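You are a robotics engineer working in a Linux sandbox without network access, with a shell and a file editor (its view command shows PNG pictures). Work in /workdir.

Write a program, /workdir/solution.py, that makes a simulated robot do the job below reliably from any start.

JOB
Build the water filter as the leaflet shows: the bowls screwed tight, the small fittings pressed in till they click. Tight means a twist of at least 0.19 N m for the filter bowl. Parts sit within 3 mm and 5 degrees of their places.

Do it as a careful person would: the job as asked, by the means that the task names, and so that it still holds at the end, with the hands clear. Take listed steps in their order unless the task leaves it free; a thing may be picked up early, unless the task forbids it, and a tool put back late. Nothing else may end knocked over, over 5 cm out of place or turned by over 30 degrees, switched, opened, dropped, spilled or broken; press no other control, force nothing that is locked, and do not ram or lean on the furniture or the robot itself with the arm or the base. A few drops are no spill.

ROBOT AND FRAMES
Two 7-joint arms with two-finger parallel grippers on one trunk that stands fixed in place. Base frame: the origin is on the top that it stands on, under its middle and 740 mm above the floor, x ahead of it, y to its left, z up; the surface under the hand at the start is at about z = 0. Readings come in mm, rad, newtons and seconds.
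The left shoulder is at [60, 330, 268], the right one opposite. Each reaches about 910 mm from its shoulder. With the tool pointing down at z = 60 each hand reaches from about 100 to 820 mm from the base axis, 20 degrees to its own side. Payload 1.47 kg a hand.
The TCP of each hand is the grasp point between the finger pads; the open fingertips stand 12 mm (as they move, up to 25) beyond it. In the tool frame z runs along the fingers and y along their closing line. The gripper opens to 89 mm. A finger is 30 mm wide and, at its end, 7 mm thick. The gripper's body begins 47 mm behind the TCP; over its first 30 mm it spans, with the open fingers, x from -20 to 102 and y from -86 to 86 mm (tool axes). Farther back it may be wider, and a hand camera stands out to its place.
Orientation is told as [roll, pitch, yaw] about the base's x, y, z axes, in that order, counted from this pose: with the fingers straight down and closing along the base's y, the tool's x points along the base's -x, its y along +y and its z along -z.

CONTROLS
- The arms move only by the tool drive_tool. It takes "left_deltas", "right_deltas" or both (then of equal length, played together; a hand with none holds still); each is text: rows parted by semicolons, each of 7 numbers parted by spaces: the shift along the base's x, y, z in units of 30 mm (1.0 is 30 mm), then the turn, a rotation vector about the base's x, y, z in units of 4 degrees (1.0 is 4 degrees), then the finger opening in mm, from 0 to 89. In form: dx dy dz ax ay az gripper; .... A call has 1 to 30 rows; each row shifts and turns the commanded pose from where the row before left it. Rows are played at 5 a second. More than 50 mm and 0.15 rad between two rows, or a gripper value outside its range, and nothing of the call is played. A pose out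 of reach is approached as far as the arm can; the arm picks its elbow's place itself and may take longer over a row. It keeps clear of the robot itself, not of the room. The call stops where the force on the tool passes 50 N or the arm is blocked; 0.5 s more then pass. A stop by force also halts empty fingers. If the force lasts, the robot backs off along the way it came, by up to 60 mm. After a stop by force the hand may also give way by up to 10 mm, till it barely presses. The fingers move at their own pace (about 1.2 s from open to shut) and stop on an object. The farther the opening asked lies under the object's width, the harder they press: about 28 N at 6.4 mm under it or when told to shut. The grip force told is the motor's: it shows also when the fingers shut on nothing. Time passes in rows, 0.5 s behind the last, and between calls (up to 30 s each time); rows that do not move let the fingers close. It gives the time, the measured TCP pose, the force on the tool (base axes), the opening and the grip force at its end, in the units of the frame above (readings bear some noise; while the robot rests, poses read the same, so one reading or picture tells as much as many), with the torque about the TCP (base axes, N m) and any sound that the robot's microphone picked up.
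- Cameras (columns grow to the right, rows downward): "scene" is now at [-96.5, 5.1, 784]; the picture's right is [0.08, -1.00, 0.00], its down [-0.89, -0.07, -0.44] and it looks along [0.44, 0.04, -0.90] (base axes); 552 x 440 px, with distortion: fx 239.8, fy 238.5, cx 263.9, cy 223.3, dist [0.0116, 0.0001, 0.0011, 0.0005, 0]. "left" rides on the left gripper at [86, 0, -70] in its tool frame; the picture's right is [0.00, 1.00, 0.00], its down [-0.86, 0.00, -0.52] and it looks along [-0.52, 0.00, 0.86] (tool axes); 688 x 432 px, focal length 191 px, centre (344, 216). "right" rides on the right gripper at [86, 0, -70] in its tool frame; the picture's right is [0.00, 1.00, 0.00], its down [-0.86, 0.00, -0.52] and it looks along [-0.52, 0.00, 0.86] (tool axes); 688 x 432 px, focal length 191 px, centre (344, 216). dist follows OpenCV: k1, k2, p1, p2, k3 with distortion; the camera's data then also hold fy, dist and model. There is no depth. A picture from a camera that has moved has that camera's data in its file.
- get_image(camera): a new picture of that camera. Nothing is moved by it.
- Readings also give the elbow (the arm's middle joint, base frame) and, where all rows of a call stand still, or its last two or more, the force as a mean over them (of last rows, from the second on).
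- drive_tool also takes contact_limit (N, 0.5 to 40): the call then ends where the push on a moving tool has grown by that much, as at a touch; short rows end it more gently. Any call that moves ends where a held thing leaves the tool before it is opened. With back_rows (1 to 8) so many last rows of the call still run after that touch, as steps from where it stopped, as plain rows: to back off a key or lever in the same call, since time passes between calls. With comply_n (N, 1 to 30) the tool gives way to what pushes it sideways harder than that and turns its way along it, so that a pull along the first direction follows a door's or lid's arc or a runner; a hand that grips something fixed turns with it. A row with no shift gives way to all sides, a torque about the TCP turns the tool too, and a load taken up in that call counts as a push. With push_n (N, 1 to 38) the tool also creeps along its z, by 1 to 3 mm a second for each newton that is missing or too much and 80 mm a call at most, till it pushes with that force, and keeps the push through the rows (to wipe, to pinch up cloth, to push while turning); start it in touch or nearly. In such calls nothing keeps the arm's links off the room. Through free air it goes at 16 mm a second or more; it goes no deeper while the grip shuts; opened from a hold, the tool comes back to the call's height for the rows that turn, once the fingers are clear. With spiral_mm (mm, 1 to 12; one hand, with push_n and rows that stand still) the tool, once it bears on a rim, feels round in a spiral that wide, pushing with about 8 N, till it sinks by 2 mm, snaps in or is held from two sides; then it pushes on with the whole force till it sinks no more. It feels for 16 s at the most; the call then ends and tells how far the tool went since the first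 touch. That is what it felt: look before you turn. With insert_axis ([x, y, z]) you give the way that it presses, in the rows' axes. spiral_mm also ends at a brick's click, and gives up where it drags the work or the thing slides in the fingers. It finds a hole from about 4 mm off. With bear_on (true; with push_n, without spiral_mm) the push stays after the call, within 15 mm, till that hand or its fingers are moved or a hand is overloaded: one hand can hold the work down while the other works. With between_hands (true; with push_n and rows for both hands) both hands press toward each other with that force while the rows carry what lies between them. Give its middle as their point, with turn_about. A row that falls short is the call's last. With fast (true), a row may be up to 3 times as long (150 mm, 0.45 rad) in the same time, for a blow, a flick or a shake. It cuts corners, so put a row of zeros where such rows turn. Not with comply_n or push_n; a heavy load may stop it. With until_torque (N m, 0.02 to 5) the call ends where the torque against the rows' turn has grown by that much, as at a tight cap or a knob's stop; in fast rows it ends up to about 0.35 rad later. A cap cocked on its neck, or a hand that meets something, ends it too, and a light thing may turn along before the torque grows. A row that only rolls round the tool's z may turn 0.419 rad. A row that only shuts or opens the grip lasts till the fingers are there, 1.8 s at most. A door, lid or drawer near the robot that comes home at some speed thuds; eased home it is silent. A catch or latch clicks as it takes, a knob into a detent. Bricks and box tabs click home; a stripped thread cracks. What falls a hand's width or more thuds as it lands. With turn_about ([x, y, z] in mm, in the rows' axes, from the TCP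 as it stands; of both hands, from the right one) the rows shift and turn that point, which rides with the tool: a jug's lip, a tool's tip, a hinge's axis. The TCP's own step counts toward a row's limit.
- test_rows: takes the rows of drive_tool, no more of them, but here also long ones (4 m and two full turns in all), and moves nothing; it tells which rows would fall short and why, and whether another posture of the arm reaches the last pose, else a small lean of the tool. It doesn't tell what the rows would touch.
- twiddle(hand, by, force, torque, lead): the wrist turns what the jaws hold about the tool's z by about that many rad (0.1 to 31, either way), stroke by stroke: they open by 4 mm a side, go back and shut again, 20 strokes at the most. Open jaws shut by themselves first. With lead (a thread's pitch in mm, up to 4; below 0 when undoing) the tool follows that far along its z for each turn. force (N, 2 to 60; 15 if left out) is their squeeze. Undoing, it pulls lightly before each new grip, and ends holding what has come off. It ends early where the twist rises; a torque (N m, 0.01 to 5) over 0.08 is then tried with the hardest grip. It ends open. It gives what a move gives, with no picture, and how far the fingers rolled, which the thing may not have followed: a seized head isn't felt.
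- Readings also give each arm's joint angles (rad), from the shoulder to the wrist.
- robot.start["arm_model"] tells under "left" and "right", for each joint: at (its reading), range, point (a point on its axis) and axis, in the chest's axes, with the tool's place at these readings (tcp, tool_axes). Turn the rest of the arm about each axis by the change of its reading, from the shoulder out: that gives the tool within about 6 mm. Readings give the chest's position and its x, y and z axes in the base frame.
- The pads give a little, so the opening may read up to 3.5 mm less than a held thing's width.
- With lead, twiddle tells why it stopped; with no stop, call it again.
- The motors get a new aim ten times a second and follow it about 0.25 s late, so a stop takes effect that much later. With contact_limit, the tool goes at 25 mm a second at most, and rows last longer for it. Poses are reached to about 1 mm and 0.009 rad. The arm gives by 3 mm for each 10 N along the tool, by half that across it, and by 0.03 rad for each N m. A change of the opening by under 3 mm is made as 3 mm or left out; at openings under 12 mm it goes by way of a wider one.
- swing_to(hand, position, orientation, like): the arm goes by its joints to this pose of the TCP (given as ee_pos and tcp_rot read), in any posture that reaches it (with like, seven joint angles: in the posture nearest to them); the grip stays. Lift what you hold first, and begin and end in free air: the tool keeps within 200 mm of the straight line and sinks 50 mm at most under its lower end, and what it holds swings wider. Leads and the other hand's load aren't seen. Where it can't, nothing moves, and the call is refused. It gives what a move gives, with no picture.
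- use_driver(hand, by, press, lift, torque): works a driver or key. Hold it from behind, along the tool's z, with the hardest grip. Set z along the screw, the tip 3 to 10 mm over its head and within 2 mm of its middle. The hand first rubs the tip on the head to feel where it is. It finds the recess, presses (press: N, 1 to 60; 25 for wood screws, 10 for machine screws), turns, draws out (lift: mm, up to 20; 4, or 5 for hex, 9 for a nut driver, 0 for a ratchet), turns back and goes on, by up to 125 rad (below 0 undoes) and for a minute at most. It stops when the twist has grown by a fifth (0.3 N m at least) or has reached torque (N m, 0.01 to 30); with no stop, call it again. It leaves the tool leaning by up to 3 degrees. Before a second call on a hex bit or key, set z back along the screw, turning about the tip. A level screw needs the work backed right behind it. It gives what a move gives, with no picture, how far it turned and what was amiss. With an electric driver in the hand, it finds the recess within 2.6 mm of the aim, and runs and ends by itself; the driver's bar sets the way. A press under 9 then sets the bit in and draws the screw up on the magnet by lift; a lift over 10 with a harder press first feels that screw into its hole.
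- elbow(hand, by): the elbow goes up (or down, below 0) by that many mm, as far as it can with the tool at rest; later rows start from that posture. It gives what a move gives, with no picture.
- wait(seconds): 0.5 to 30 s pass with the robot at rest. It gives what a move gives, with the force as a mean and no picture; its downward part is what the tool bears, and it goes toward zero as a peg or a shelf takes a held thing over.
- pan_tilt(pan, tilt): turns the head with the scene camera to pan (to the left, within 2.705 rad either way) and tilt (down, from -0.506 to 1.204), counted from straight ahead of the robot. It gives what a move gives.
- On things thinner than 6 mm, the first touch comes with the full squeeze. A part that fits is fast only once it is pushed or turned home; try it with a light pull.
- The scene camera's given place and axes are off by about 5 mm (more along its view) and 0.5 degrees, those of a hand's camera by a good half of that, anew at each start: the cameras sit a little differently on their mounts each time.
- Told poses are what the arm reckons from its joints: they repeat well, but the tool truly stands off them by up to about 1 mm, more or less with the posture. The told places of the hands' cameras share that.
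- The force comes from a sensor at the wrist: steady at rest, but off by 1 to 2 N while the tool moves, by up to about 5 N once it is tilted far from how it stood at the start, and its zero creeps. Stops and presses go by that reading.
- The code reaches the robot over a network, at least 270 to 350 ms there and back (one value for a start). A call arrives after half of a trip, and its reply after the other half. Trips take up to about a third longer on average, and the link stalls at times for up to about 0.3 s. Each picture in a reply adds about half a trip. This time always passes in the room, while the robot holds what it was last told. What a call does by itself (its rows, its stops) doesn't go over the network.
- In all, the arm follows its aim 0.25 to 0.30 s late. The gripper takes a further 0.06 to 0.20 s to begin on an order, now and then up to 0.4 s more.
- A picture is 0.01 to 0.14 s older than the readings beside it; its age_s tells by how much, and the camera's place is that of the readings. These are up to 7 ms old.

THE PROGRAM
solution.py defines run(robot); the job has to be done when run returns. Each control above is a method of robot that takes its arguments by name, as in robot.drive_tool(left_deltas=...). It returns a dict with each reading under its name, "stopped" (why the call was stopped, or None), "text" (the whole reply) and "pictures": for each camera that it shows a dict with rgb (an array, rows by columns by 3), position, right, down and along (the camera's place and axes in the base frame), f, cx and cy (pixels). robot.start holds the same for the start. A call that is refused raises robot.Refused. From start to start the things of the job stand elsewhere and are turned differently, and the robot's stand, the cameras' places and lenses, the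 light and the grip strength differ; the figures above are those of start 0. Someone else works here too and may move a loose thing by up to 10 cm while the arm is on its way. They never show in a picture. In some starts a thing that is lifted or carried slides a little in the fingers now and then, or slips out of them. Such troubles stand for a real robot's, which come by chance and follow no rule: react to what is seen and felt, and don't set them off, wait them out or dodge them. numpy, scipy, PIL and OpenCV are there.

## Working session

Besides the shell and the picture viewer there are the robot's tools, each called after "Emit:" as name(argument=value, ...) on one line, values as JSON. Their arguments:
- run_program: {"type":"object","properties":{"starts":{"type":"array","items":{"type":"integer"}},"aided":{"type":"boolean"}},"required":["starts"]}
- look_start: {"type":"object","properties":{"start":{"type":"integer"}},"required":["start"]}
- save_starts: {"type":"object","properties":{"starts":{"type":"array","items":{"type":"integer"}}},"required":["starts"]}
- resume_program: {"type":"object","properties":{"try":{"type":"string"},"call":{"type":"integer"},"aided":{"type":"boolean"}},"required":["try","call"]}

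Start 0 reads:
time: 0.0
left_ee_pos: [413.4, 209.6, 271.4]
left_tcp_rot: [0.002, -0.002, -0.003]
left_ft_force: [0.0, 0.0, 0.0]
left_moment: [0.0, 0.0, 0.0]
left_finger_gap: 88.9
left_gripper_force: 0.1
left_joint angles: [1.67, -0.826, -0.993, 2.217, -0.668, 1.482, -2.211]
left_elbow: [122.9, 519.9, 488.1]
right_ee_pos: [385.5, -70.5, 297.1]
right_tcp_rot: [0.0, 0.0, 0.0]
right_ft_force: [0.0, 0.0, 0.0]
right_moment: [0.0, 0.0, 0.0]
right_finger_gap: 88.9
right_gripper_force: 0.2
right_joint angles: [0.716, -0.213, -0.038, 2.066, -0.009, 1.288, -2.461]
right_elbow: [53.1, -337.9, 566.2]
chest position: [0.1, -0.0, 268.1]
chest axes: [[1.0, 0.0004, 0.0], [-0.0004, 1.0, 0.0], [0.0, 0.0, 1.0]]
head pan, tilt: [0.08, 1.114]
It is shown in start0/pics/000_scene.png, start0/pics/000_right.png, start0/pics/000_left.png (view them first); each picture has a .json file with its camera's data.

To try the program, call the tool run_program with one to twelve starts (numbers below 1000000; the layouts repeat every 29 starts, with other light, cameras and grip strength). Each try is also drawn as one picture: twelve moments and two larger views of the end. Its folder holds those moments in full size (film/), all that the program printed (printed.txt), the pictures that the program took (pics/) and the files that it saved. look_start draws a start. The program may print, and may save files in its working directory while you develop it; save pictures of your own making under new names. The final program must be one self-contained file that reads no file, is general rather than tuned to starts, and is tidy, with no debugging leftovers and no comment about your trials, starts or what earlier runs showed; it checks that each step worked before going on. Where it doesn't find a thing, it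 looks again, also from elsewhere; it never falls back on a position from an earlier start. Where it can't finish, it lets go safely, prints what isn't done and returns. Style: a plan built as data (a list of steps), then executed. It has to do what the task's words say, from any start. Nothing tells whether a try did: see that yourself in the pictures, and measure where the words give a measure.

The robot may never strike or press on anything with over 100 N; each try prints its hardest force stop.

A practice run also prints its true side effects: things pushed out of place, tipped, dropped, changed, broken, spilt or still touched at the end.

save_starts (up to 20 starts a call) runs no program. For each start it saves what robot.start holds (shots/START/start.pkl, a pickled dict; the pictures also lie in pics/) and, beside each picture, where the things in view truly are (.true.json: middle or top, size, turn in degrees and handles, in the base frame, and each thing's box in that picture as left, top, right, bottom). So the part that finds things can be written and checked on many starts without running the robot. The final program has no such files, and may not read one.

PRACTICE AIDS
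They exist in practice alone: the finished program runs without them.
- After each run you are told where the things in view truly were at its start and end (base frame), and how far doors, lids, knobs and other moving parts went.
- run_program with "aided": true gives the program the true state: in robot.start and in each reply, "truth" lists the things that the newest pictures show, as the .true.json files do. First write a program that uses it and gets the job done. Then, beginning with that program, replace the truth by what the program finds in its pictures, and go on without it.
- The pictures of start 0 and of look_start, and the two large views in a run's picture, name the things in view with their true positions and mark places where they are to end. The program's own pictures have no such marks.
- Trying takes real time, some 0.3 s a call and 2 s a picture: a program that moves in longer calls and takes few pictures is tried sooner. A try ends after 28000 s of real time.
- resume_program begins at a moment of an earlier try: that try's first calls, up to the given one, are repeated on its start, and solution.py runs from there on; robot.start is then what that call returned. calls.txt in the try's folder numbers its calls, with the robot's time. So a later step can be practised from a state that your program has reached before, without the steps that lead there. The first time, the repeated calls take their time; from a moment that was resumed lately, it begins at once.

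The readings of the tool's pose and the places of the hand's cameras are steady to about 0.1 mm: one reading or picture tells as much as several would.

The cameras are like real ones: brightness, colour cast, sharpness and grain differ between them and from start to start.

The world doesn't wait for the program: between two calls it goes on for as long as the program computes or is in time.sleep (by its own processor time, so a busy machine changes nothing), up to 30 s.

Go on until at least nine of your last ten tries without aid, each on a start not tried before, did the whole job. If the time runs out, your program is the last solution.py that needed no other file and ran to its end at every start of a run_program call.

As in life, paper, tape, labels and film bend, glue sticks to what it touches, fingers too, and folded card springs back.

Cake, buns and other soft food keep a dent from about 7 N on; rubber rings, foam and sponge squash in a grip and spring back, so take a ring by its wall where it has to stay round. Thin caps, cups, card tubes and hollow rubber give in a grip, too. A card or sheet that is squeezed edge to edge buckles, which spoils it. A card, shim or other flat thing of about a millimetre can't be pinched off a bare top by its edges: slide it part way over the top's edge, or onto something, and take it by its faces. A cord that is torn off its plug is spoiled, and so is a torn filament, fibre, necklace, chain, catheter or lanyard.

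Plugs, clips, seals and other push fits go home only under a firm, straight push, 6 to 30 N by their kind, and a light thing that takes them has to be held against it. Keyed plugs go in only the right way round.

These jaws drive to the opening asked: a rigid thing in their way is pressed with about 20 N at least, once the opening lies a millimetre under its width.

```bash
cd /workdir; ls -laR . | head -50; nproc; free -g; python3 -c "import cv2, numpy, scipy; print(cv2.__version__, numpy.__version__, scipy.__version__)"; python3 --version
```

```text
.:
total 16
drwxr-xr-x  4 agent agent 4096 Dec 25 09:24 .
drwxr-xr-x 22 root  root  4096 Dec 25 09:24 ..
drwxr-xr-x  2 agent agent 4096 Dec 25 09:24 pics
drwxr-xr-x  3 agent agent 4096 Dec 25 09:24 start0

./pics:
total 8
drwxr-xr-x 2 agent agent 4096 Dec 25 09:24 .
drwxr-xr-x 4 agent agent 4096 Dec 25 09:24 ..

./start0:
total 12
drwxr-xr-x 3 agent agent 4096 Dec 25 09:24 .
drwxr-xr-x 4 agent agent 4096 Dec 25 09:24 ..
drwxr-xr-x 2 agent agent 4096 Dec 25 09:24 pics

./start0/pics:
total 1200
drwxr-xr-x 2 agent agent   4096 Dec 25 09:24 .
drwxr-xr-x 3 agent agent   4096 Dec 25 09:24 ..
-rw-r--r-- 1 agent agent    193 Jan  1  1970 000_left.json
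-rw-r--r-- 1 agent agent 420283 Jan  1  1970 000_left.png
-rw-r--r-- 1 agent agent    192 Jan  1  1970 000_right.json
-rw-r--r-- 1 agent agent 478558 Jan  1  1970 000_right.png
-rw-r--r-- 1 agent agent    270 Jan  1  1970 000_scene.json
-rw-r--r-- 1 agent agent 304078 Jan  1  1970 000_scene.png
2
               total        used        free      shared  buff/cache   available
Mem:               3           0           3           0           0           3
Swap:              0           0           0
4.12.0 2.3.5 1.16.1
Python 3.13.15
```

View /workdir/start0/pics/000_scene.png

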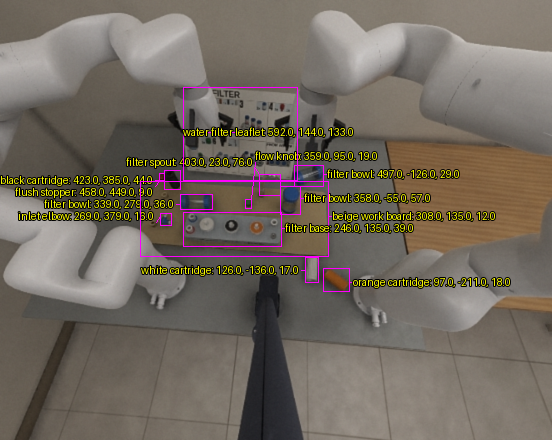

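View /workdir/start0/pics/000_right.png

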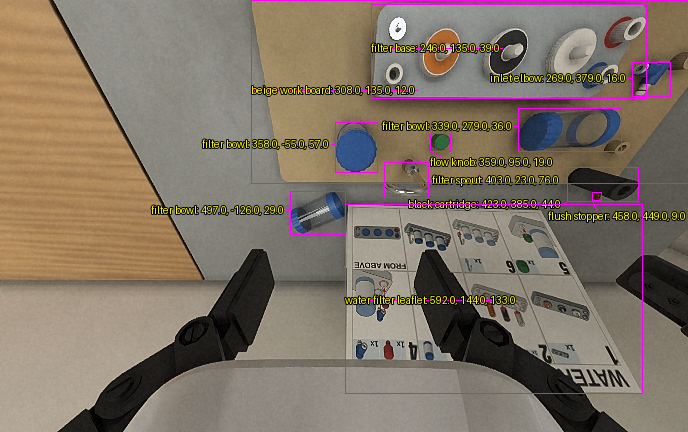

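View /workdir/start0/pics/000_left.png

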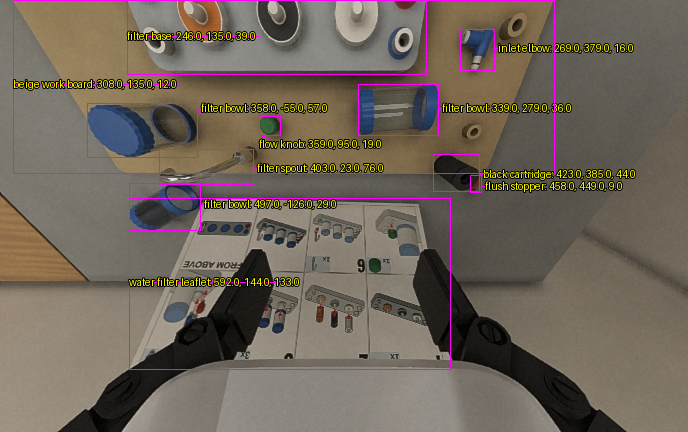

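Emit:
save_starts(starts=[0,1,2,3,4,5,6,7,8,9,10,11,12,13,14,15,16,17,18,19])

```text
shots/0: start.pkl, pics/000_scene.true.json, pics/000_right.true.json, pics/000_left.true.json
shots/1: start.pkl, pics/000_scene.true.json, pics/000_right.true.json, pics/000_left.true.json
shots/2: start.pkl, pics/000_scene.true.json, pics/000_right.true.json, pics/000_left.true.json
shots/3: start.pkl, pics/000_scene.true.json, pics/000_right.true.json, pics/000_left.true.json
shots/4: start.pkl, pics/000_scene.true.json, pics/000_right.true.json, pics/000_left.true.json
shots/5: start.pkl, pics/000_scene.true.json, pics/000_right.true.json, pics/000_left.true.json
shots/6: start.pkl, pics/000_scene.true.json, pics/000_right.true.json, pics/000_left.true.json
shots/7: start.pkl, pics/000_scene.true.json, pics/000_right.true.json, pics/000_left.true.json
shots/8: start.pkl, pics/000_scene.true.json, pics/000_right.true.json, pics/000_left.true.json
shots/9: start.pkl, pics/000_scene.true.json, pics/000_right.true.json, pics/000_left.true.json
shots/10: start.pkl, pics/000_scene.true.json, pics/000_right.true.json, pics/000_left.true.json
shots/11: start.pkl, pics/000_scene.true.json, pics/000_right.true.json, pics/000_left.true.json
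shots/12: start.pkl, pics/000_scene.true.json, pics/000_right.true.json, pics/000_left.true.json
shots/13: start.pkl, pics/000_scene.true.json, pics/000_right.true.json, pics/000_left.true.json
shots/14: start.pkl, pics/000_scene.true.json, pics/000_right.true.json, pics/000_left.true.json
shots/15: start.pkl, pics/000_scene.true.json, pics/000_right.true.json, pics/000_left.true.json
shots/16: start.pkl, pics/000_scene.true.json, pics/000_right.true.json, pics/000_left.true.json
shots/17: start.pkl, pics/000_scene.true.json, pics/000_right.true.json, pics/000_left.true.json
shots/18: start.pkl, pics/000_scene.true.json, pics/000_right.true.json, pics/000_left.true.json
shots/19: start.pkl, pics/000_scene.true.json, pics/000_right.true.json, pics/000_left.true.json
```

```bash
cd /workdir; cat start0/pics/*.json; ls -R shots | head -30
```

```text
{"position": [326.8, 209.7, 341.2], "right": [0.0043, 1.0, 0.0019], "down": [0.8541, -0.0046, 0.5203], "along": [0.5203, -0.0006, -0.8541], "f": 191.2, "cx": 344.0, "cy": 216.0, "age_s": 0.027}{"position": [299.7, -71.3, 367.4], "right": [0.0005, 1.0, -0.0001], "down": [0.855, -0.0004, 0.5186], "along": [0.5186, -0.0003, -0.855], "f": 191.2, "cx": 344.0, "cy": 216.0, "age_s": 0.037}{"position": [-96.5, 5.1, 784.0], "right": [0.0808, -0.9967, 0.0], "down": [-0.8945, -0.0725, -0.4411], "along": [0.4396, 0.0356, -0.8975], "f": 239.8, "cx": 263.9, "cy": 223.3, "fy": 238.5, "dist": [0.0116, 0.0001, 0.0011, 0.0005, 0], "model": "radial", "age_s": 0.035}shots:
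0
1
10
11
12
13
14
15
16
17
18
19
2
3
4
5
6
7
8
9

shots/0:
pics
start.pkl

shots/0/pics:
000_left.json
000_left.png
000_left.true.json
```

Emit:
save_starts(starts=[20,21,22,23,24,25,26,27,28])

```text
shots/20: start.pkl, pics/000_scene.true.json, pics/000_right.true.json, pics/000_left.true.json
shots/21: start.pkl, pics/000_scene.true.json, pics/000_right.true.json, pics/000_left.true.json
shots/22: start.pkl, pics/000_scene.true.json, pics/000_right.true.json, pics/000_left.true.json
shots/23: start.pkl, pics/000_scene.true.json, pics/000_right.true.json, pics/000_left.true.json
shots/24: start.pkl, pics/000_scene.true.json, pics/000_right.true.json, pics/000_left.true.json
shots/25: start.pkl, pics/000_scene.true.json, pics/000_right.true.json, pics/000_left.true.json
shots/26: start.pkl, pics/000_scene.true.json, pics/000_right.true.json, pics/000_left.true.json
shots/27: start.pkl, pics/000_scene.true.json, pics/000_right.true.json, pics/000_left.true.json
shots/28: start.pkl, pics/000_scene.true.json, pics/000_right.true.json, pics/000_left.true.json
```

```bash
cd /workdir; cat shots/0/pics/000_scene.true.json; echo; python3 -c "
import pickle
d=pickle.load(open('shots/0/start.pkl','rb'))
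for k,v in d.items():
    if k=='pictures':
        for c,p in v.items(): print(c,{a:(b if a!='rgb' else b.shape) for a,b in p.items()})
    else: print(k,repr(v))
"
```

```text
{"time_s": 0.0, "things": [{"name": "white cartridge", "centre": [126.0, -136.0, 17.0], "size": [35.0, 35.0, 72.0], "yaw": -93.0, "tilt": 90, "foot_top_z": [-6.0, 41.0], "box": [305, 257, 318, 282]}, {"name": "black cartridge", "centre": [423.0, 385.0, 44.0], "size": [35.0, 35.0, 72.0], "yaw": -19.0, "tilt": 0, "foot_top_z": [8.0, 80.0], "box": [164, 170, 180, 189]}, {"name": "orange cartridge", "centre": [97.0, -211.0, 18.0], "size": [35.0, 35.0, 72.0], "yaw": 145.0, "tilt": 90, "foot_top_z": [-5.0, 41.0], "box": [323, 268, 349, 291]}, {"name": "filter bowl", "centre": [339.0, 279.0, 36.0], "size": [57.0, 57.0, 98.0], "yaw": 94.0, "tilt": 90, "foot_top_z": [7.0, 65.0], "box": [180, 194, 212, 209]}, {"name": "filter bowl", "centre": [358.0, -55.0, 57.0], "size": [57.0, 57.0, 98.0], "yaw": -90.0, "tilt": 0, "foot_top_z": [8.0, 106.0], "box": [280, 186, 300, 214]}, {"name": "filter bowl", "centre": [497.0, -126.0, 29.0], "size": [57.0, 57.0, 98.0], "yaw": 26.0, "tilt": 90, "foot_top_z": [-7.0, 64.0], "box": [294, 165, 323, 186]}, {"name": "filter spout", "centre": [403.0, 23.0, 76.0], "size": [20.0, 67.0, 134.0], "yaw": 0.0, "tilt": 4, "foot_top_z": [7.0, 145.0], "box": [259, 174, 280, 195]}, {"name": "inlet elbow", "centre": [269.0, 379.0, 16.0], "size": [16.0, 36.0, 40.0], "yaw": 19.0, "tilt": 90, "foot_top_z": [8.0, 24.0], "box": [160, 213, 171, 225]}, {"name": "flush stopper", "centre": [458.0, 449.0, 9.0], "size": [19.0, 19.0, 32.0], "yaw": 102.0, "tilt": 90, "foot_top_z": [-2.0, 21.0], "box": [159, 173, 164, 181]}, {"name": "flow knob", "centre": [359.0, 95.0, 19.0], "size": [26.0, 26.0, 22.0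], "yaw": 31.0, "tilt": 0, "foot_top_z": [8.0, 30.0], "box": [245, 199, 251, 208]}, {"name": "water filter leaflet", "centre": [592.0, 144.0, 133.0], "size": [420.0, 193.0, 265.0], "yaw": -92.0, "tilt": 0, "foot_top_z": [0.0, 265.0], "box": [183, 87, 297, 180]}, {"name": "beige work board", "centre": [308.0, 135.0, 12.0], "size": [660.0, 260.0, 24.0], "yaw": -90.0, "tilt": 0, "foot_top_z": [0.0, 24.0], "box": [140, 181, 328, 256]}, {"name": "filter base", "centre": [246.0, 135.0, 39.0], "size": [330.0, 96.0, 62.0], "yaw": -90.0, "tilt": 0, "foot_top_z": [8.0, 70.0], "box": [183, 212, 281, 246]}]}
stopped None
text 'time: 0.0\nleft_ee_pos: [413.4, 209.6, 271.4]\nleft_tcp_rot: [0.002, -0.002, -0.003]\nleft_ft_force: [0.0, 0.0, 0.0]\nleft_moment: [0.0, 0.0, 0.0]\nleft_finger_gap: 88.9\nleft_gripper_force: 0.1\nleft_joint angles: [1.67, -0.826, -0.993, 2.217, -0.668, 1.482, -2.211]\nleft_elbow: [122.9, 519.9, 488.1]\nright_ee_pos: [385.5, -70.5, 297.1]\nright_tcp_rot: [0.0, 0.0, 0.0]\nright_ft_force: [0.0, 0.0, 0.0]\nright_moment: [0.0, 0.0, 0.0]\nright_finger_gap: 88.9\nright_gripper_force: 0.2\nright_joint angles: [0.716, -0.213, -0.038, 2.066, -0.009, 1.288, -2.461]\nright_elbow: [53.1, -337.9, 566.2]\nchest position: [0.1, -0.0, 268.1]\nchest axes: [[1.0, 0.0004, 0.0], [-0.0004, 1.0, 0.0], [0.0, 0.0, 1.0]]\nhead pan, tilt: [0.08, 1.114]'
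time 0.0
left_ee_pos [413.4, 209.6, 271.4]
left_tcp_rot [0.002, -0.002, -0.003]
left_ft_force [0.0, 0.0, 0.0]
left_moment [0.0, 0.0, 0.0]
left_finger_gap 88.9
left_gripper_force 0.1
left_joint angles [1.67, -0.826, -0.993, 2.217, -0.668, 1.482, -2.211]
left_elbow [122.9, 519.9, 488.1]
right_ee_pos [385.5, -70.5, 297.1]
right_tcp_rot [0.0, 0.0, 0.0]
right_ft_force [0.0, 0.0, 0.0]
right_moment [0.0, 0.0, 0.0]
right_finger_gap 88.9
right_gripper_force 0.2
right_joint angles [0.716, -0.213, -0.038, 2.066, -0.009, 1.288, -2.461]
right_elbow [53.1, -337.9, 566.2]
chest position [0.1, -0.0, 268.1]
chest axes [[1.0, 0.0004, 0.0], [-0.0004, 1.0, 0.0], [0.0, 0.0, 1.0]]
head pan, tilt [0.08, 1.114]
scene {'position': array([-96.5,   5.1, 784. ]), 'right': array([ 0.0808, -0.9967,  0.    ]), 'down': array([-0.8945, -0.0725, -0.4411]), 'along': array([ 0.4396,  0.0356, -0.8975]), 'f': 239.8, 'cx': 263.9, 'cy': 223.3, 'fy': 238.5, 'dist': array([0.0116, 0.0001, 0.0011, 0.0005, 0.    ]), 'model': 'radial', 'age_s': 0.035, 'rgb': (440, 552, 3)}
right {'position': array([299.7, -71.3, 367.4]), 'right': array([ 5.e-04,  1.e+00, -1.e-04]), 'down': array([ 8.550e-01, -4.000e-04,  5.186e-01]), 'along': array([ 5.186e-01, -3.000e-04, -8.550e-01]), 'f': 191.2, 'cx': 344.0, 'cy': 216.0, 'age_s': 0.037, 'rgb': (432, 688, 3)}
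left {'position': array([326.8, 209.7, 341.2]), 'right': array([0.0043, 1.    , 0.0019]), 'down': array([ 0.8541, -0.0046,  0.5203]), 'along': array([ 5.203e-01, -6.000e-04, -8.541e-01]), 'f': 191.2, 'cx': 344.0, 'cy': 216.0, 'age_s': 0.027, 'rgb': (432, 688, 3)}
arm_model {'left': {'at': [1.67045, -0.82502, -0.99327, 2.21727, -0.66881, 1.48248, -2.21081], 'range': [[-3.05433, 3.05433], [-2.02458, 2.05949], [-3.05433, 3.05433], [-0.05236, 3.15905], [-3.05433, 3.05433], [-1.65806, 3.10669], [-3.05433, 3.05433]], 'point': [[60.0, 330.0, 0.0], [60.0, 330.0, 0.0], [81.4, 544.2, 198.8], [123.3, 520.4, 219.9], [367.7, 270.2, 250.3], [367.7, 270.2, 250.3], [413.1, 209.2, 153.2]], 'axis': [[0.0, 0.0, -1.0], [0.995, -0.0995, 0.0], [-0.0731, -0.7309, -0.6785], [0.5998, 0.5113, -0.6155], [-0.592, 0.8011, 0.0886], [0.8044, 0.5941, 0.0028], [-0.002, -0.0019, 1.0]], 'slides': [False, False, False, False, False, False, False], 'tcp': [413.4, 209.5, 3.4], 'tool_axes': [[-1.0, 0.0038, -0.002], [0.0038, 1.0, 0.0019], [0.002, 0.0019, -1.0]]}, 'right': {'at': [0.71506, -0.21258, -0.03805, 2.06682, -0.00838, 1.28718, -2.46144], 'range': [[-3.05433, 3.05433], [-2.02458, 2.05949], [-3.05433, 3.05433], [-0.05236, 3.15905], [-3.05433, 3.05433], [-1.65806, 3.10669], [-3.05433, 3.05433]], 'point': [[60.0, -330.0, 0.0], [60.0, -330.0, 0.0], [13.3, -370.5, 286.4], [53.3, -338.4, 297.5], [326.2, -118.5, 276.1], [326.2, -118.5, 276.1], [385.3, -70.7, 179.1]], 'axis': [[0.0, 0.0, 1.0], [-0.6557, 0.755, 0.0], [-0.1593, -0.1384, 0.9775], [-0.6272, 0.7788, 0.008], [0.7464, 0.6039, -0.2797], [-0.629, 0.7774, 0.0], [0.0001, 0.0, -1.0]], 'slides': [False, False, False, False, False, False, False], 'tcp': [385.3, -70.7, 29.3], 'tool_axes': [[-1.0, -0.0001, -0.0001], [-0.0001, 1.0, 0.0], [0.0001, 0.0, -1.0]]}}
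```

```bash
cd /workdir; cat > summ.py <<'E'
import json,glob,pickle
for s in range(29):
    th={}
    L=[]
    for c in ['scene','left','right']:
        for t in json.load(open(f'shots/{s}/pics/000_{c}.true.json'))['things']:
            k=(t['name'],tuple(t['centre']))
            th[k]=t
    d=pickle.load(open(f'shots/{s}/start.pkl','rb'))
    print('==',s,d['left_ee_pos'],d['right_ee_pos'],d['head pan, tilt'], d['chest position'])
    for k in sorted(th):
        t=th[k]; print('   %-22s %-24s yaw %5d tilt %3d z %s %s'%(t['name'],[int(v) for v in t['centre']],t['yaw'],t['tilt'],t['foot_top_z'],{a:b for a,b in t.items() if a not in('name','centre','yaw','tilt','foot_top_z','box')}))
E
python3 summ.py | head -150
```

```text
== 0 [413.4, 209.6, 271.4] [385.5, -70.5, 297.1] [0.08, 1.114] [0.1, -0.0, 268.1]
   beige work board       [308, 135, 12]           yaw   -90 tilt   0 z [0.0, 24.0] {'size': [660.0, 260.0, 24.0]}
   black cartridge        [423, 385, 44]           yaw   -19 tilt   0 z [8.0, 80.0] {'size': [35.0, 35.0, 72.0]}
   filter base            [246, 135, 39]           yaw   -90 tilt   0 z [8.0, 70.0] {'size': [330.0, 96.0, 62.0]}
   filter bowl            [339, 279, 36]           yaw    94 tilt  90 z [7.0, 65.0] {'size': [57.0, 57.0, 98.0]}
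   filter bowl            [358, -55, 57]           yaw   -90 tilt   0 z [8.0, 106.0] {'size': [57.0, 57.0, 98.0]}
   filter bowl            [497, -126, 29]          yaw    26 tilt  90 z [-7.0, 64.0] {'size': [57.0, 57.0, 98.0]}
   filter spout           [403, 23, 76]            yaw     0 tilt   4 z [7.0, 145.0] {'size': [20.0, 67.0, 134.0]}
   flow knob              [359, 95, 19]            yaw    31 tilt   0 z [8.0, 30.0] {'size': [26.0, 26.0, 22.0]}
   flush stopper          [458, 449, 9]            yaw   102 tilt  90 z [-2.0, 21.0] {'size': [19.0, 19.0, 32.0]}
   inlet elbow            [269, 379, 16]           yaw    19 tilt  90 z [8.0, 24.0] {'size': [16.0, 36.0, 40.0]}
   orange cartridge       [97, -211, 18]           yaw   145 tilt  90 z [-5.0, 41.0] {'size': [35.0, 35.0, 72.0]}
   water filter leaflet   [592, 144, 133]          yaw   -92 tilt   0 z [0.0, 265.0] {'size': [420.0, 193.0, 265.0]}
   white cartridge        [126, -136, 17]          yaw   -93 tilt  90 z [-6.0, 41.0] {'size': [35.0, 35.0, 72.0]}
== 1 [317.7, 42.3, 367.7] [391.5, -248.3, 290.7] [-0.012, 1.086] [-0.0, 0.1, 268.0]
   beige work board       [308, 35, 12]            yaw   -90 tilt   0 z [0.0, 24.0] {'size': [660.0, 260.0, 24.0]}
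   black cartridge        [220, 240, 44]           yaw   -48 tilt   0 z [8.0, 80.0] {'size': [35.0, 35.0, 72.0]}
   filter base            [246, 35, 39]            yaw   -90 tilt   0 z [8.0, 70.0] {'size': [330.0, 96.0, 62.0]}
   filter bowl            [306, -293, 36]          yaw   -90 tilt 100 z [-1.0, 73.0] {'size': [57.0, 57.0, 98.0]}
   filter bowl            [358, -155, 57]          yaw   -90 tilt   0 z [8.0, 106.0] {'size': [57.0, 57.0, 98.0]}
   filter bowl            [403, 224, 36]           yaw  -132 tilt  90 z [7.0, 65.0] {'size': [57.0, 57.0, 98.0]}
   filter spout           [403, -77, 76]           yaw     0 tilt   4 z [7.0, 145.0] {'size': [20.0, 67.0, 134.0]}
   flow knob              [350, -22, 19]           yaw   144 tilt   0 z [8.0, 30.0] {'size': [26.0, 26.0, 22.0]}
   flush stopper          [308, 364, 17]           yaw  -166 tilt  90 z [6.0, 29.0] {'size': [19.0, 19.0, 32.0]}
   inlet elbow            [323, 296, 16]           yaw   146 tilt  90 z [8.0, 24.0] {'size': [16.0, 36.0, 40.0]}
   orange cartridge       [170, -350, 17]          yaw   170 tilt  90 z [-6.0, 41.0] {'size': [35.0, 35.0, 72.0]}
   water filter leaflet   [567, 134, 133]          yaw   -88 tilt   0 z [0.0, 265.0] {'size': [420.0, 193.0, 265.0]}
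   white cartridge        [250, -222, 44]          yaw  -140 tilt   0 z [8.0, 80.0] {'size': [35.0, 35.0, 72.0]}
== 2 [366.0, 139.5, 342.0] [438.7, -147.8, 292.2] [0.134, 1.115] [-0.1, -0.0, 268.1]
   beige work board       [308, 35, 12]            yaw   -90 tilt   0 z [0.0, 24.0] {'size': [660.0, 260.0, 24.0]}
   black cartridge        [191, 240, 44]           yaw   -34 tilt   0 z [8.0, 80.0] {'size': [35.0, 35.0, 72.0]}
   filter base            [246, 35, 39]            yaw   -90 tilt   0 z [8.0, 70.0] {'size': [330.0, 96.0, 62.0]}
   filter bowl            [286, -260, 36]          yaw   -28 tilt  90 z [7.0, 65.0] {'size': [57.0, 57.0, 98.0]}
   filter bowl            [382, 105, 36]           yaw    25 tilt  90 z [7.0, 65.0] {'size': [57.0, 57.0, 98.0]}
   filter bowl            [399, 215, 36]           yaw     1 tilt  90 z [7.0, 65.0] {'size': [57.0, 57.0, 98.0]}
   filter spout           [403, -77, 76]           yaw     0 tilt   4 z [7.0, 145.0] {'size': [20.0, 67.0, 134.0]}
   flow knob              [414, 13, 19]            yaw   -99 tilt   0 z [8.0, 30.0] {'size': [26.0, 26.0, 22.0]}
   flush stopper          [217, 470, 10]           yaw   -97 tilt  90 z [-2.0, 22.0] {'size': [19.0, 19.0, 32.0]}
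   inlet elbow            [435, 281, 16]           yaw    21 tilt  90 z [8.0, 24.0] {'size': [16.0, 36.0, 40.0]}
   orange cartridge       [139, -230, 18]          yaw   -93 tilt  90 z [-5.0, 41.0] {'size': [35.0, 35.0, 72.0]}
   water filter leaflet   [581, 105, 133]          yaw   -90 tilt   0 z [0.0, 265.0] {'size': [420.0, 193.0, 265.0]}
   white cartridge        [243, -175, 44]          yaw   -37 tilt   0 z [8.0, 80.0] {'size': [35.0, 35.0, 72.0]}
== 3 [340.6, 193.5, 348.8] [377.6, -104.3, 336.3] [0.309, 1.124] [0.1, -0.0, 268.0]
   beige work board       [308, 135, 12]           yaw   -90 tilt   0 z [0.0, 24.0] {'size': [660.0, 260.0, 24.0]}
   black cartridge        [139, 410, 17]           yaw  -107 tilt  90 z [-6.0, 41.0] {'size': [35.0, 35.0, 72.0]}
   filter base            [246, 135, 39]           yaw   -90 tilt   0 z [8.0, 70.0] {'size': [330.0, 96.0, 62.0]}
   filter bowl            [404, -77, 36]           yaw   140 tilt  90 z [7.0, 65.0] {'size': [57.0, 57.0, 98.0]}
   filter bowl            [406, 329, 36]           yaw   -28 tilt  90 z [7.0, 64.0] {'size': [57.0, 57.0, 98.0]}
   filter bowl            [421, -191, 37]          yaw   -90 tilt 101 z [-2.0, 75.0] {'size': [57.0, 57.0, 98.0]}
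   filter spout           [403, 23, 76]            yaw     0 tilt   4 z [7.0, 145.0] {'size': [20.0, 67.0, 134.0]}
   flow knob              [343, 53, 19]            yaw    90 tilt   0 z [8.0, 30.0] {'size': [26.0, 26.0, 22.0]}
   flush stopper          [123, 494, 10]           yaw   149 tilt  90 z [-3.0, 22.0] {'size': [19.0, 19.0, 32.0]}
   inlet elbow            [251, 379, 16]           yaw    31 tilt  90 z [8.0, 24.0] {'size': [16.0, 36.0, 40.0]}
   orange cartridge       [306, -179, 44]          yaw   136 tilt   0 z [8.0, 80.0] {'size': [35.0, 35.0, 72.0]}
   water filter leaflet   [595, 71, 133]           yaw   -88 tilt   0 z [0.0, 265.0] {'size': [420.0, 193.0, 265.0]}
   white cartridge        [135, -147, 18]          yaw    96 tilt  90 z [-6.0, 42.0] {'size': [35.0, 35.0, 72.0]}
== 4 [423.9, 185.5, 297.5] [410.1, -214.8, 298.6] [0.058, 1.124] [-0.0, 0.1, 268.1]
   beige work board       [308, 35, 12]            yaw   -90 tilt   0 z [0.0, 24.0] {'size': [660.0, 260.0, 24.0]}
   black cartridge        [187, 308, 44]           yaw   179 tilt   0 z [8.0, 80.0] {'size': [35.0, 35.0, 72.0]}
   filter base            [246, 35, 39]            yaw   -90 tilt   0 z [8.0, 70.0] {'size': [330.0, 96.0, 62.0]}
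   filter bowl            [344, -276, 36]          yaw   -90 tilt  89 z [6.0, 65.0] {'size': [57.0, 57.0, 98.0]}
   filter bowl            [346, 98, 36]            yaw   -83 tilt  90 z [7.0, 65.0] {'size': [57.0, 57.0, 98.0]}
   filter bowl            [354, 255, 36]           yaw    12 tilt  90 z [7.0, 65.0] {'size': [57.0, 57.0, 98.0]}
   filter spout           [403, -77, 76]           yaw     0 tilt   4 z [7.0, 145.0] {'size': [20.0, 67.0, 134.0]}
   flow knob              [428, 33, 19]            yaw    82 tilt   0 z [8.0, 30.0] {'size': [26.0, 26.0, 22.0]}
   flush stopper          [340, 359, 18]           yaw    60 tilt  91 z [6.0, 29.0] {'size': [19.0, 19.0, 32.0]}
   inlet elbow            [451, 319, 13]           yaw   -30 tilt 112 z [-3.0, 29.0] {'size': [16.0, 36.0, 40.0]}
   orange cartridge       [226, -277, 44]          yaw  -170 tilt   0 z [8.0, 80.0] {'size': [35.0, 35.0, 72.0]}
   water filter leaflet   [586, 17, 133]           yaw   -86 tilt   0 z [0.0, 265.0] {'size': [420.0, 193.0, 265.0]}
   white cartridge        [127, -158, 17]          yaw   -97 tilt  90 z [-6.0, 41.0] {'size': [35.0, 35.0, 72.0]}
== 5 [493.1, 116.7, 278.2] [407.2, -219.7, 318.1] [0.073, 1.131] [-0.0, 0.1, 268.0]
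   beige work board       [308, 35, 12]            yaw   -90 tilt   0 z [0.0, 24.0] {'size': [660.0, 260.0, 24.0]}
   black cartridge        [279, 287, 44]           yaw   167 tilt   0 z [8.0, 80.0] {'size': [35.0, 35.0, 72.0]}
   filter base            [246, 35, 39]            yaw   -90 tilt   0 z [8.0, 70.0] {'size': [330.0, 96.0, 62.0]}
   filter bowl            [341, 206, 36]           yaw  -101 tilt  90 z [7.0, 65.0] {'size': [57.0, 57.0, 98.0]}
   filter bowl            [362, -269, 36]          yaw   -76 tilt  90 z [7.0, 64.0] {'size': [57.0, 57.0, 98.0]}
   filter bowl            [365, -163, 36]          yaw    96 tilt  90 z [7.0, 65.0] {'size': [57.0, 57.0, 98.0]}
   filter spout           [403, -77, 76]           yaw     0 tilt   4 z [7.0, 145.0] {'size': [20.0, 67.0, 134.0]}
   flow knob              [359, 79, 19]            yaw   149 tilt   0 z [8.0, 30.0] {'size': [26.0, 26.0, 22.0]}
   flush stopper          [461, 366, 9]            yaw     5 tilt  90 z [-2.0, 21.0] {'size': [19.0, 19.0, 32.0]}
   inlet elbow            [395, 294, 16]           yaw    88 tilt  90 z [8.0, 24.0] {'size': [16.0, 36.0, 40.0]}
   orange cartridge       [127, -242, 17]          yaw    87 tilt  90 z [-6.0, 41.0] {'size': [35.0, 35.0, 72.0]}
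   water filter leaflet   [595, 61, 133]           yaw   -91 tilt   0 z [0.0, 265.0] {'size': [420.0, 193.0, 265.0]}
   white cartridge        [262, -184, 44]          yaw   171 tilt   0 z [8.0, 80.0] {'size': [35.0, 35.0, 72.0]}
== 6 [392.8, 243.1, 357.2] [378.6, -99.9, 308.8] [-0.086, 1.11] [0.1, -0.1, 268.1]
   beige work board       [308, 85, 12]            yaw   -90 tilt   0 z [0.0, 24.0] {'size': [660.0, 260.0, 24.0]}
   black cartridge        [198, 317, 44]           yaw    47 tilt   0 z [8.0, 80.0] {'size': [35.0, 35.0, 72.0]}
   filter base            [246, 85, 39]            yaw   -90 tilt   0 z [8.0, 70.0] {'size': [330.0, 96.0, 62.0]}
   filter bowl            [290, -295, 31]          yaw    30 tilt  94 z [-12.0, 74.0] {'size': [57.0, 57.0, 98.0]}
   filter bowl            [380, 182, 36]           yaw  -116 tilt  90 z [7.0, 65.0] {'size': [57.0, 57.0, 98.0]}
   filter bowl            [405, 90, 36]            yaw     0 tilt  89 z [7.0, 65.0] {'size': [57.0, 57.0, 98.0]}
   filter spout           [403, -27, 76]           yaw     0 tilt   4 z [7.0, 145.0] {'size': [20.0, 67.0, 134.0]}
   flow knob              [327, -47, 19]           yaw   -21 tilt   0 z [8.0, 30.0] {'size': [26.0, 26.0, 22.0]}
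   flush stopper          [402, 374, 18]           yaw  -123 tilt  90 z [5.0, 30.0] {'size': [19.0, 19.0, 32.0]}
   inlet elbow            [460, 324, 8]            yaw   159 tilt  90 z [0.0, 16.0] {'size': [16.0, 36.0, 40.0]}
   orange cartridge       [229, -300, 17]          yaw    -3 tilt  90 z [0.0, 35.0] {'size': [35.0, 35.0, 72.0]}
   water filter leaflet   [553, 85, 133]           yaw   -90 tilt   0 z [0.0, 265.0] {'size': [420.0, 193.0, 265.0]}
   white cartridge        [124, -127, 17]          yaw   -86 tilt  90 z [-6.0, 41.0] {'size': [35.0, 35.0, 72.0]}
== 7 [398.3, 236.0, 313.1] [372.0, -120.2, 322.8] [0.127, 1.117] [0.1, -0.1, 268.1]
   beige work board       [308, 85, 12]            yaw   -90 tilt   0 z [0.0, 24.0] {'size': [660.0, 260.0, 24.0]}
   black cartridge        [318, 358, 44]           yaw  -158 tilt   0 z [8.0, 80.0] {'size': [35.0, 35.0, 72.0]}
   filter base            [246, 85, 39]            yaw   -90 tilt   0 z [8.0, 70.0] {'size': [330.0, 96.0, 62.0]}
   filter bowl            [358, -105, 57]          yaw   -90 tilt   0 z [8.0, 106.0] {'size': [57.0, 57.0, 98.0]}
   filter bowl            [358, 275, 57]           yaw   -90 tilt   0 z [8.0, 106.0] {'size': [57.0, 57.0, 98.0]}
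   filter bowl            [378, -242, 37]          yaw   -90 tilt 101 z [-2.0, 75.0] {'size': [57.0, 57.0, 98.0]}
   filter spout           [403, -27, 76]           yaw     0 tilt   4 z [7.0, 145.0] {'size': [20.0, 67.0, 134.0]}
   flow knob              [327, 154, 19]           yaw   -36 tilt   0 z [8.0, 30.0] {'size': [26.0, 26.0, 22.0]}
   flush stopper          [311, 402, 18]           yaw  -119 tilt  90 z [5.0, 30.0] {'size': [19.0, 19.0, 32.0]}
   inlet elbow            [433, 330, 16]           yaw    74 tilt  90 z [8.0, 24.0] {'size': [16.0, 36.0, 40.0]}
   orange cartridge       [270, -309, 17]          yaw     3 tilt  90 z [-6.0, 41.0] {'size': [35.0, 35.0, 72.0]}
   water filter leaflet   [585, 128, 133]          yaw   -93 tilt   0 z [0.0, 265.0] {'size': [420.0, 193.0, 265.0]}
   white cartridge        [127, 21, 17]            yaw   -98 tilt  90 z [0.0, 35.0] {'size': [35.0, 35.0, 72.0]}
== 8 [375.6, 110.7, 362.0] [461.8, -323.2, 277.5] [0.079, 1.127] [0.1, -0.1, 268.1]
   beige work board       [308, 35, 12]            yaw   -90 tilt   0 z [0.0, 24.0] {'size': [660.0, 260.0, 24.0]}
   black cartridge        [314, 284, 44]           yaw    83 tilt   0 z [8.0, 80.0] {'size': [35.0, 35.0, 72.0]}
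   filter base            [246, 35, 39]            yaw   -90 tilt   0 z [8.0, 70.0] {'size': [330.0, 96.0, 62.0]}
   filter bowl            [267, -182, 36]          yaw   -26 tilt  90 z [7.0, 65.0] {'size': [57.0, 57.0, 98.0]}
   filter bowl            [391, 214, 36]           yaw   -45 tilt  90 z [7.0, 65.0] {'size': [57.0, 57.0, 98.0]}
   filter bowl            [437, -289, 35]          yaw   -18 tilt  89 z [5.0, 66.0] {'size': [57.0, 57.0, 98.0]}
   filter spout           [403, -77, 76]           yaw     0 tilt   4 z [7.0, 145.0] {'size': [20.0, 67.0, 134.0]}
   flow knob              [424, 12, 19]            yaw   116 tilt   0 z [8.0, 30.0] {'size': [26.0, 26.0, 22.0]}
   flush stopper          [361, 360, 18]           yaw   113 tilt  91 z [6.0, 29.0] {'size': [19.0, 19.0, 32.0]}
   inlet elbow            [169, 232, 12]           yaw   168 tilt  90 z [-1.0, 26.0] {'size': [16.0, 36.0, 40.0]}
   orange cartridge       [247, -293, 44]          yaw    75 tilt   0 z [8.0, 80.0] {'size': [35.0, 35.0, 72.0]}
   water filter leaflet   [593, 42, 133]           yaw   -91 tilt   0 z [0.0, 265.0] {'size': [420.0, 193.0, 265.0]}
   white cartridge        [119, -208, 17]          yaw    90 tilt  90 z [-6.0, 41.0] {'size': [35.0, 35.0, 72.0]}
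== 9 [390.3, -33.2, 323.1] [420.1, -483.4, 317.6] [-0.065, 1.119] [-0.0, 0.0, 267.9]
   beige work board       [258, -15, 12]           yaw   -90 tilt   0 z [0.0, 24.0] {'size': [660.0, 260.0, 24.0]}
   black cartridge        [130, 194, 44]           yaw   -21 tilt   0 z [8.0, 80.0] {'size': [35.0, 35.0, 72.0]}
   filter base            [196, -15, 39]           yaw   -90 tilt   0 z [8.0, 70.0] {'size': [330.0, 96.0, 62.0]}
   filter bowl            [299, 49, 36]            yaw   -29 tilt  90 z [7.0, 65.0] {'size': [57.0, 57.0, 98.0]}
   filter bowl            [308, -205, 57]          yaw   -90 tilt   0 z [8.0, 106.0] {'size': [57.0, 57.0, 98.0]}
   filter bowl            [349, -326, 36]          yaw    -2 tilt  90 z [7.0, 65.0] {'size': [57.0, 57.0, 98.0]}
   filter spout           [353, -127, 76]          yaw     0 tilt   4 z [7.0, 145.0] {'size': [20.0, 67.0, 134.0]}
   flow knob              [354, -22, 19]           yaw   -85 tilt   0 z [8.0, 30.0] {'size': [26.0, 26.0, 22.0]}
   flush stopper          [167, 273, 18]           yaw   100 tilt  90 z [7.0, 28.0] {'size': [19.0, 19.0, 32.0]}
   inlet elbow            [198, 227, 16]           yaw   152 tilt  90 z [8.0, 24.0] {'size': [16.0, 36.0, 40.0]}
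   orange cartridge       [205, -304, 44]          yaw   -66 tilt   0 z [8.0, 80.0] {'size': [35.0, 35.0, 72.0]}
   water filter leaflet   [545, -36, 133]          yaw   -96 tilt   0 z [0.0, 265.0] {'size': [420.0, 193.0, 265.0]}
   white cartridge        [200, -229, 44]          yaw    -7 tilt   0 z [8.0, 80.0] {'size': [35.0, 35.0, 72.0]}
== 10 [369.2, 130.0, 310.7] [391.7, -246.2, 316.5] [0.138, 1.121] [-0.0, 0.0, 268.0]
   beige work board       [308, 35, 12]            yaw   -90 tilt   0 z [0.0, 24.0] {'size': [660.0, 260.0, 24.0]}
   black cartridge        [121, 124, 17]           yaw   179 tilt  90 z [0.0, 35.0] {'size': [35.0, 35.0, 72.0]}
   filter base            [246, 35, 39]            yaw   -90 tilt   0 z [8.0, 70.0] {'size': [330.0, 96.0, 62.0]}
   filter bowl            [320, -249, 36]          yaw    93 tilt  90 z [7.0, 65.0] {'size': [57.0, 57.0, 98.0]}
   filter bowl            [344, 54, 36]            yaw   -99 tilt  90 z [7.0, 65.0] {'size': [57.0, 57.0, 98.0]}
   filter bowl            [358, -155, 57]          yaw   -90 tilt   0 z [8.0, 106.0] {'size': [57.0, 57.0, 98.0]}
   filter spout           [403, -77, 76]           yaw     0 tilt   4 z [7.0, 145.0] {'size': [20.0, 67.0, 134.0]}
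   flow knob              [358, 255, 19]           yaw   137 tilt   0 z [8.0, 30.0] {'size': [26.0, 26.0, 22.0]}
   flush stopper          [238, 346, 18]           yaw  -144 tilt  90 z [5.0, 30.0] {'size': [19.0, 19.0, 32.0]}Traceback (most recent call last):
  File "/workdir/summ.py", line 12, in <module>
    t=th[k]; print('   %-22s %-24s yaw %5d tilt %3d z %s %s'%(t['name'],[int(v) for v in t['centre']],t['yaw'],t['tilt'],t['foot_top_z'],{a:b for a,b in t.items() if a not in('name','centre','yaw','tilt','foot_top_z','box')}))
             ~~~~~^^^^^^^^^^^^^^^^^^^^^^^^^^^^^^^^^^^^^^^^^^^^^^^^^^^^^^^^^^^^^^^^^^^^^^^^^^^^^^^^^^^^^^^^^^^^^^^^^^^^^^^^^^^^^^^^^^^^^^^^^^^^^^^^^^^^^^^^^^^^^^^^^^^^^^^^^^^^^^^^^^^^^^^^^^^^^^^^^^^^^^^^^^^^^^^^^^^^^^^^^^^^^^^^
BrokenPipeError: [Errno 32] Broken pipe
```

```bash
cd /workdir; python3 -c "
from PIL import Image
ims=[Image.open(f'shots/{s}/pics/000_scene.png').crop((90,60,450,340)) for s in range(16)]
W=Image.new('RGB',(360*4,280*4))
for i,im in enumerate(ims): W.paste(im,((i%4)*360,(i//4)*280))
W.save('/tmp/m.png')
"
```

```text
(no output)
```

View /tmp/m.png

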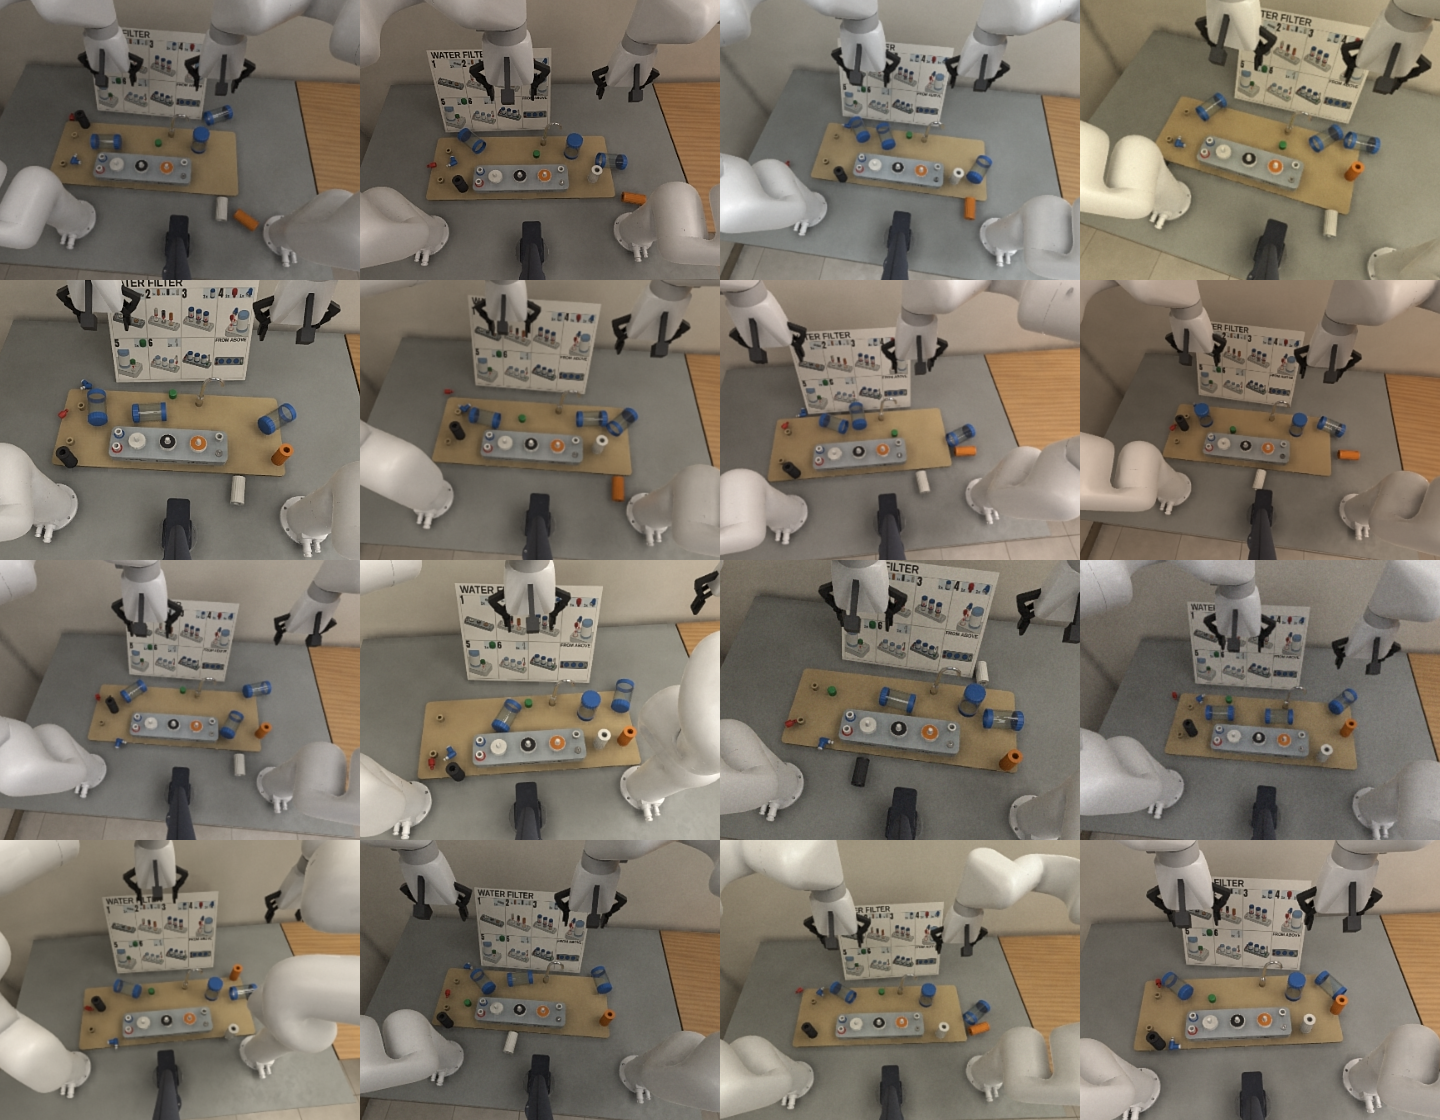

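```bash
mkdir -p /workdir/dev; cd /workdir; cat > dev/lib.py <<'E'
import numpy as np, cv2, time, pickle, os
from scipy.spatial.transform import Rotation as Rot
R0=np.diag([-1.,1.,-1.])
def rpy2R(r): return Rot.from_euler('xyz',r).as_matrix()@R0
def R2rpy(R): return Rot.from_matrix(R@R0).as_euler('xyz')
def rv(v): return Rot.from_rotvec(v).as_matrix()
def Rd(r=0,p=0,y=0): return rpy2R(np.radians([r,p,y]))
class B:
    def __init__(s,robot):
        s.r=robot; s.last=robot.start; s.n=0
        s.g={h:min(89,robot.start[h+'_finger_gap']) for h in('left','right')}
    def pose(s,h): return np.array(s.last[h+'_ee_pos'],float),rpy2R(s.last[h+'_tcp_rot'])
    def upd(s,x):
        if 'left_ee_pos' in x: s.last=x
        return x
    def move(s,h,p=None,R=None,g=None,step=35,astep=0.12,**kw):
        p0,R0_=s.pose(h)
        p=p0 if p is None else np.array(p,float); R=R0_ if R is None else R
        if g is not None: s.g[h]=g
        d=p-p0; w=Rot.from_matrix(R@R0_.T).as_rotvec()
        n=max(1,int(np.ceil(max(np.linalg.norm(d)/step,np.linalg.norm(w)/astep))))
        row=' '.join('%.4f'%v for v in [*(d/n/30),*(np.degrees(w)/n/4),s.g[h]])
        while n>0:
            k=min(n,30); n-=k
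            x=s.upd(s.r.drive_tool(**{h+'_deltas':';'.join([row]*k)},**kw))
            if x['stopped']: print('STOP',x['stopped']); break
        return x
    def pic(s,c,name):
        x=s.r.get_image(camera=c); P=x['pictures'][c]
        pickle.dump(dict(P=P,truth=x.get('truth'),read={k:v for k,v in s.last.items() if k not in('pictures',)}),open(name+'.pkl','wb'))
        cv2.imwrite(name+'.png',P['rgb'][:,:,::-1]); return P
E
cat > dev/e1.py <<'E'
def run(robot):
    print(os.getcwd(), os.listdir('.'), os.path.exists('/workdir/dev'))
    b=B(robot)
    print(robot.start['truth'][:2])
    x=b.move('right',[380,-250,300]); print(x['text']); print(x.keys(), x['pictures'].keys())
    x=robot.get_image(camera='scene'); print(x['text'],x.keys())
    # leaflet plane: bottom x=497,z=0 ; top x=688,z=265
    up=np.array([191,0,265.])/326.7; nrm=np.array([-265,0,191.])/326.7
    R=Rd(0,-30,0)
    for i,(u,y) in enumerate([(200,290),(200,195),(200,100),(200,5),(95,5),(95,100),(95,195),(95,290)]):
        cam=np.array([497,y,0])+up*(u+45)+nrm*125
        p=cam-R@np.array([86,0,-70])
        x=b.move('left',p,R); print(p,x['left_ee_pos'],x['time'])
        b.pic('left','leaf%d'%i)
E
cat dev/lib.py dev/e1.py > solution.py; python3 -c "
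import sys; sys.path.insert(0,'dev')
from lib import *
up=np.array([191,0,265.])/326.7; nrm=np.array([-265,0,191.])/326.7
R=Rd(0,-30,0)
cam=np.array([497,0,0])+up*(140)+nrm*125
p=cam-R@np.array([86,0,-70]); print(cam,p,[(p+R@np.array(q)-[497,0,0])@nrm for q in [(0,0,25),(-20,0,25),(15,0,25),(-60,0,-100)]])
"
```

```text
[477.45607591   0.         186.63911846] [586.93426064   0.         169.01734019] [np.float64(3.0669164527508173), np.float64(-5.136128053087916), np.float64(9.219199832129934), np.float64(92.44265136300761)]
```

```bash
cd /workdir; sed -i 's/nrm\*125/nrm*150/; s/R=Rd(0,-30,0)/R=Rd(0,-15,0)/; s/(u+45)/(u+60)/' dev/e1.py; cat dev/lib.py dev/e1.py > solution.py; python3 -c "
import sys; sys.path.insert(0,'dev')
from lib import *
up=np.array([191,0,265.])/326.7; nrm=np.array([-265,0,191.])/326.7
R=Rd(0,-15,0)
cam=np.array([497,0,0])+up*(155)+nrm*150
p=cam-R@np.array([86,0,-70]); print(cam,p,[(p+R@np.array(q)-[497,0,0])@nrm for q in [(0,0,25),(-20,0,25),(15,0,25),(-60,0,-100)]])
"
```

```text
[465.94704622   0.         213.42209979] [567.13400044   0.         168.06572982] [np.float64(22.00205780866434), np.float64(9.35829249785803), np.float64(31.48488179176914), np.float64(80.90228918470115)]
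```

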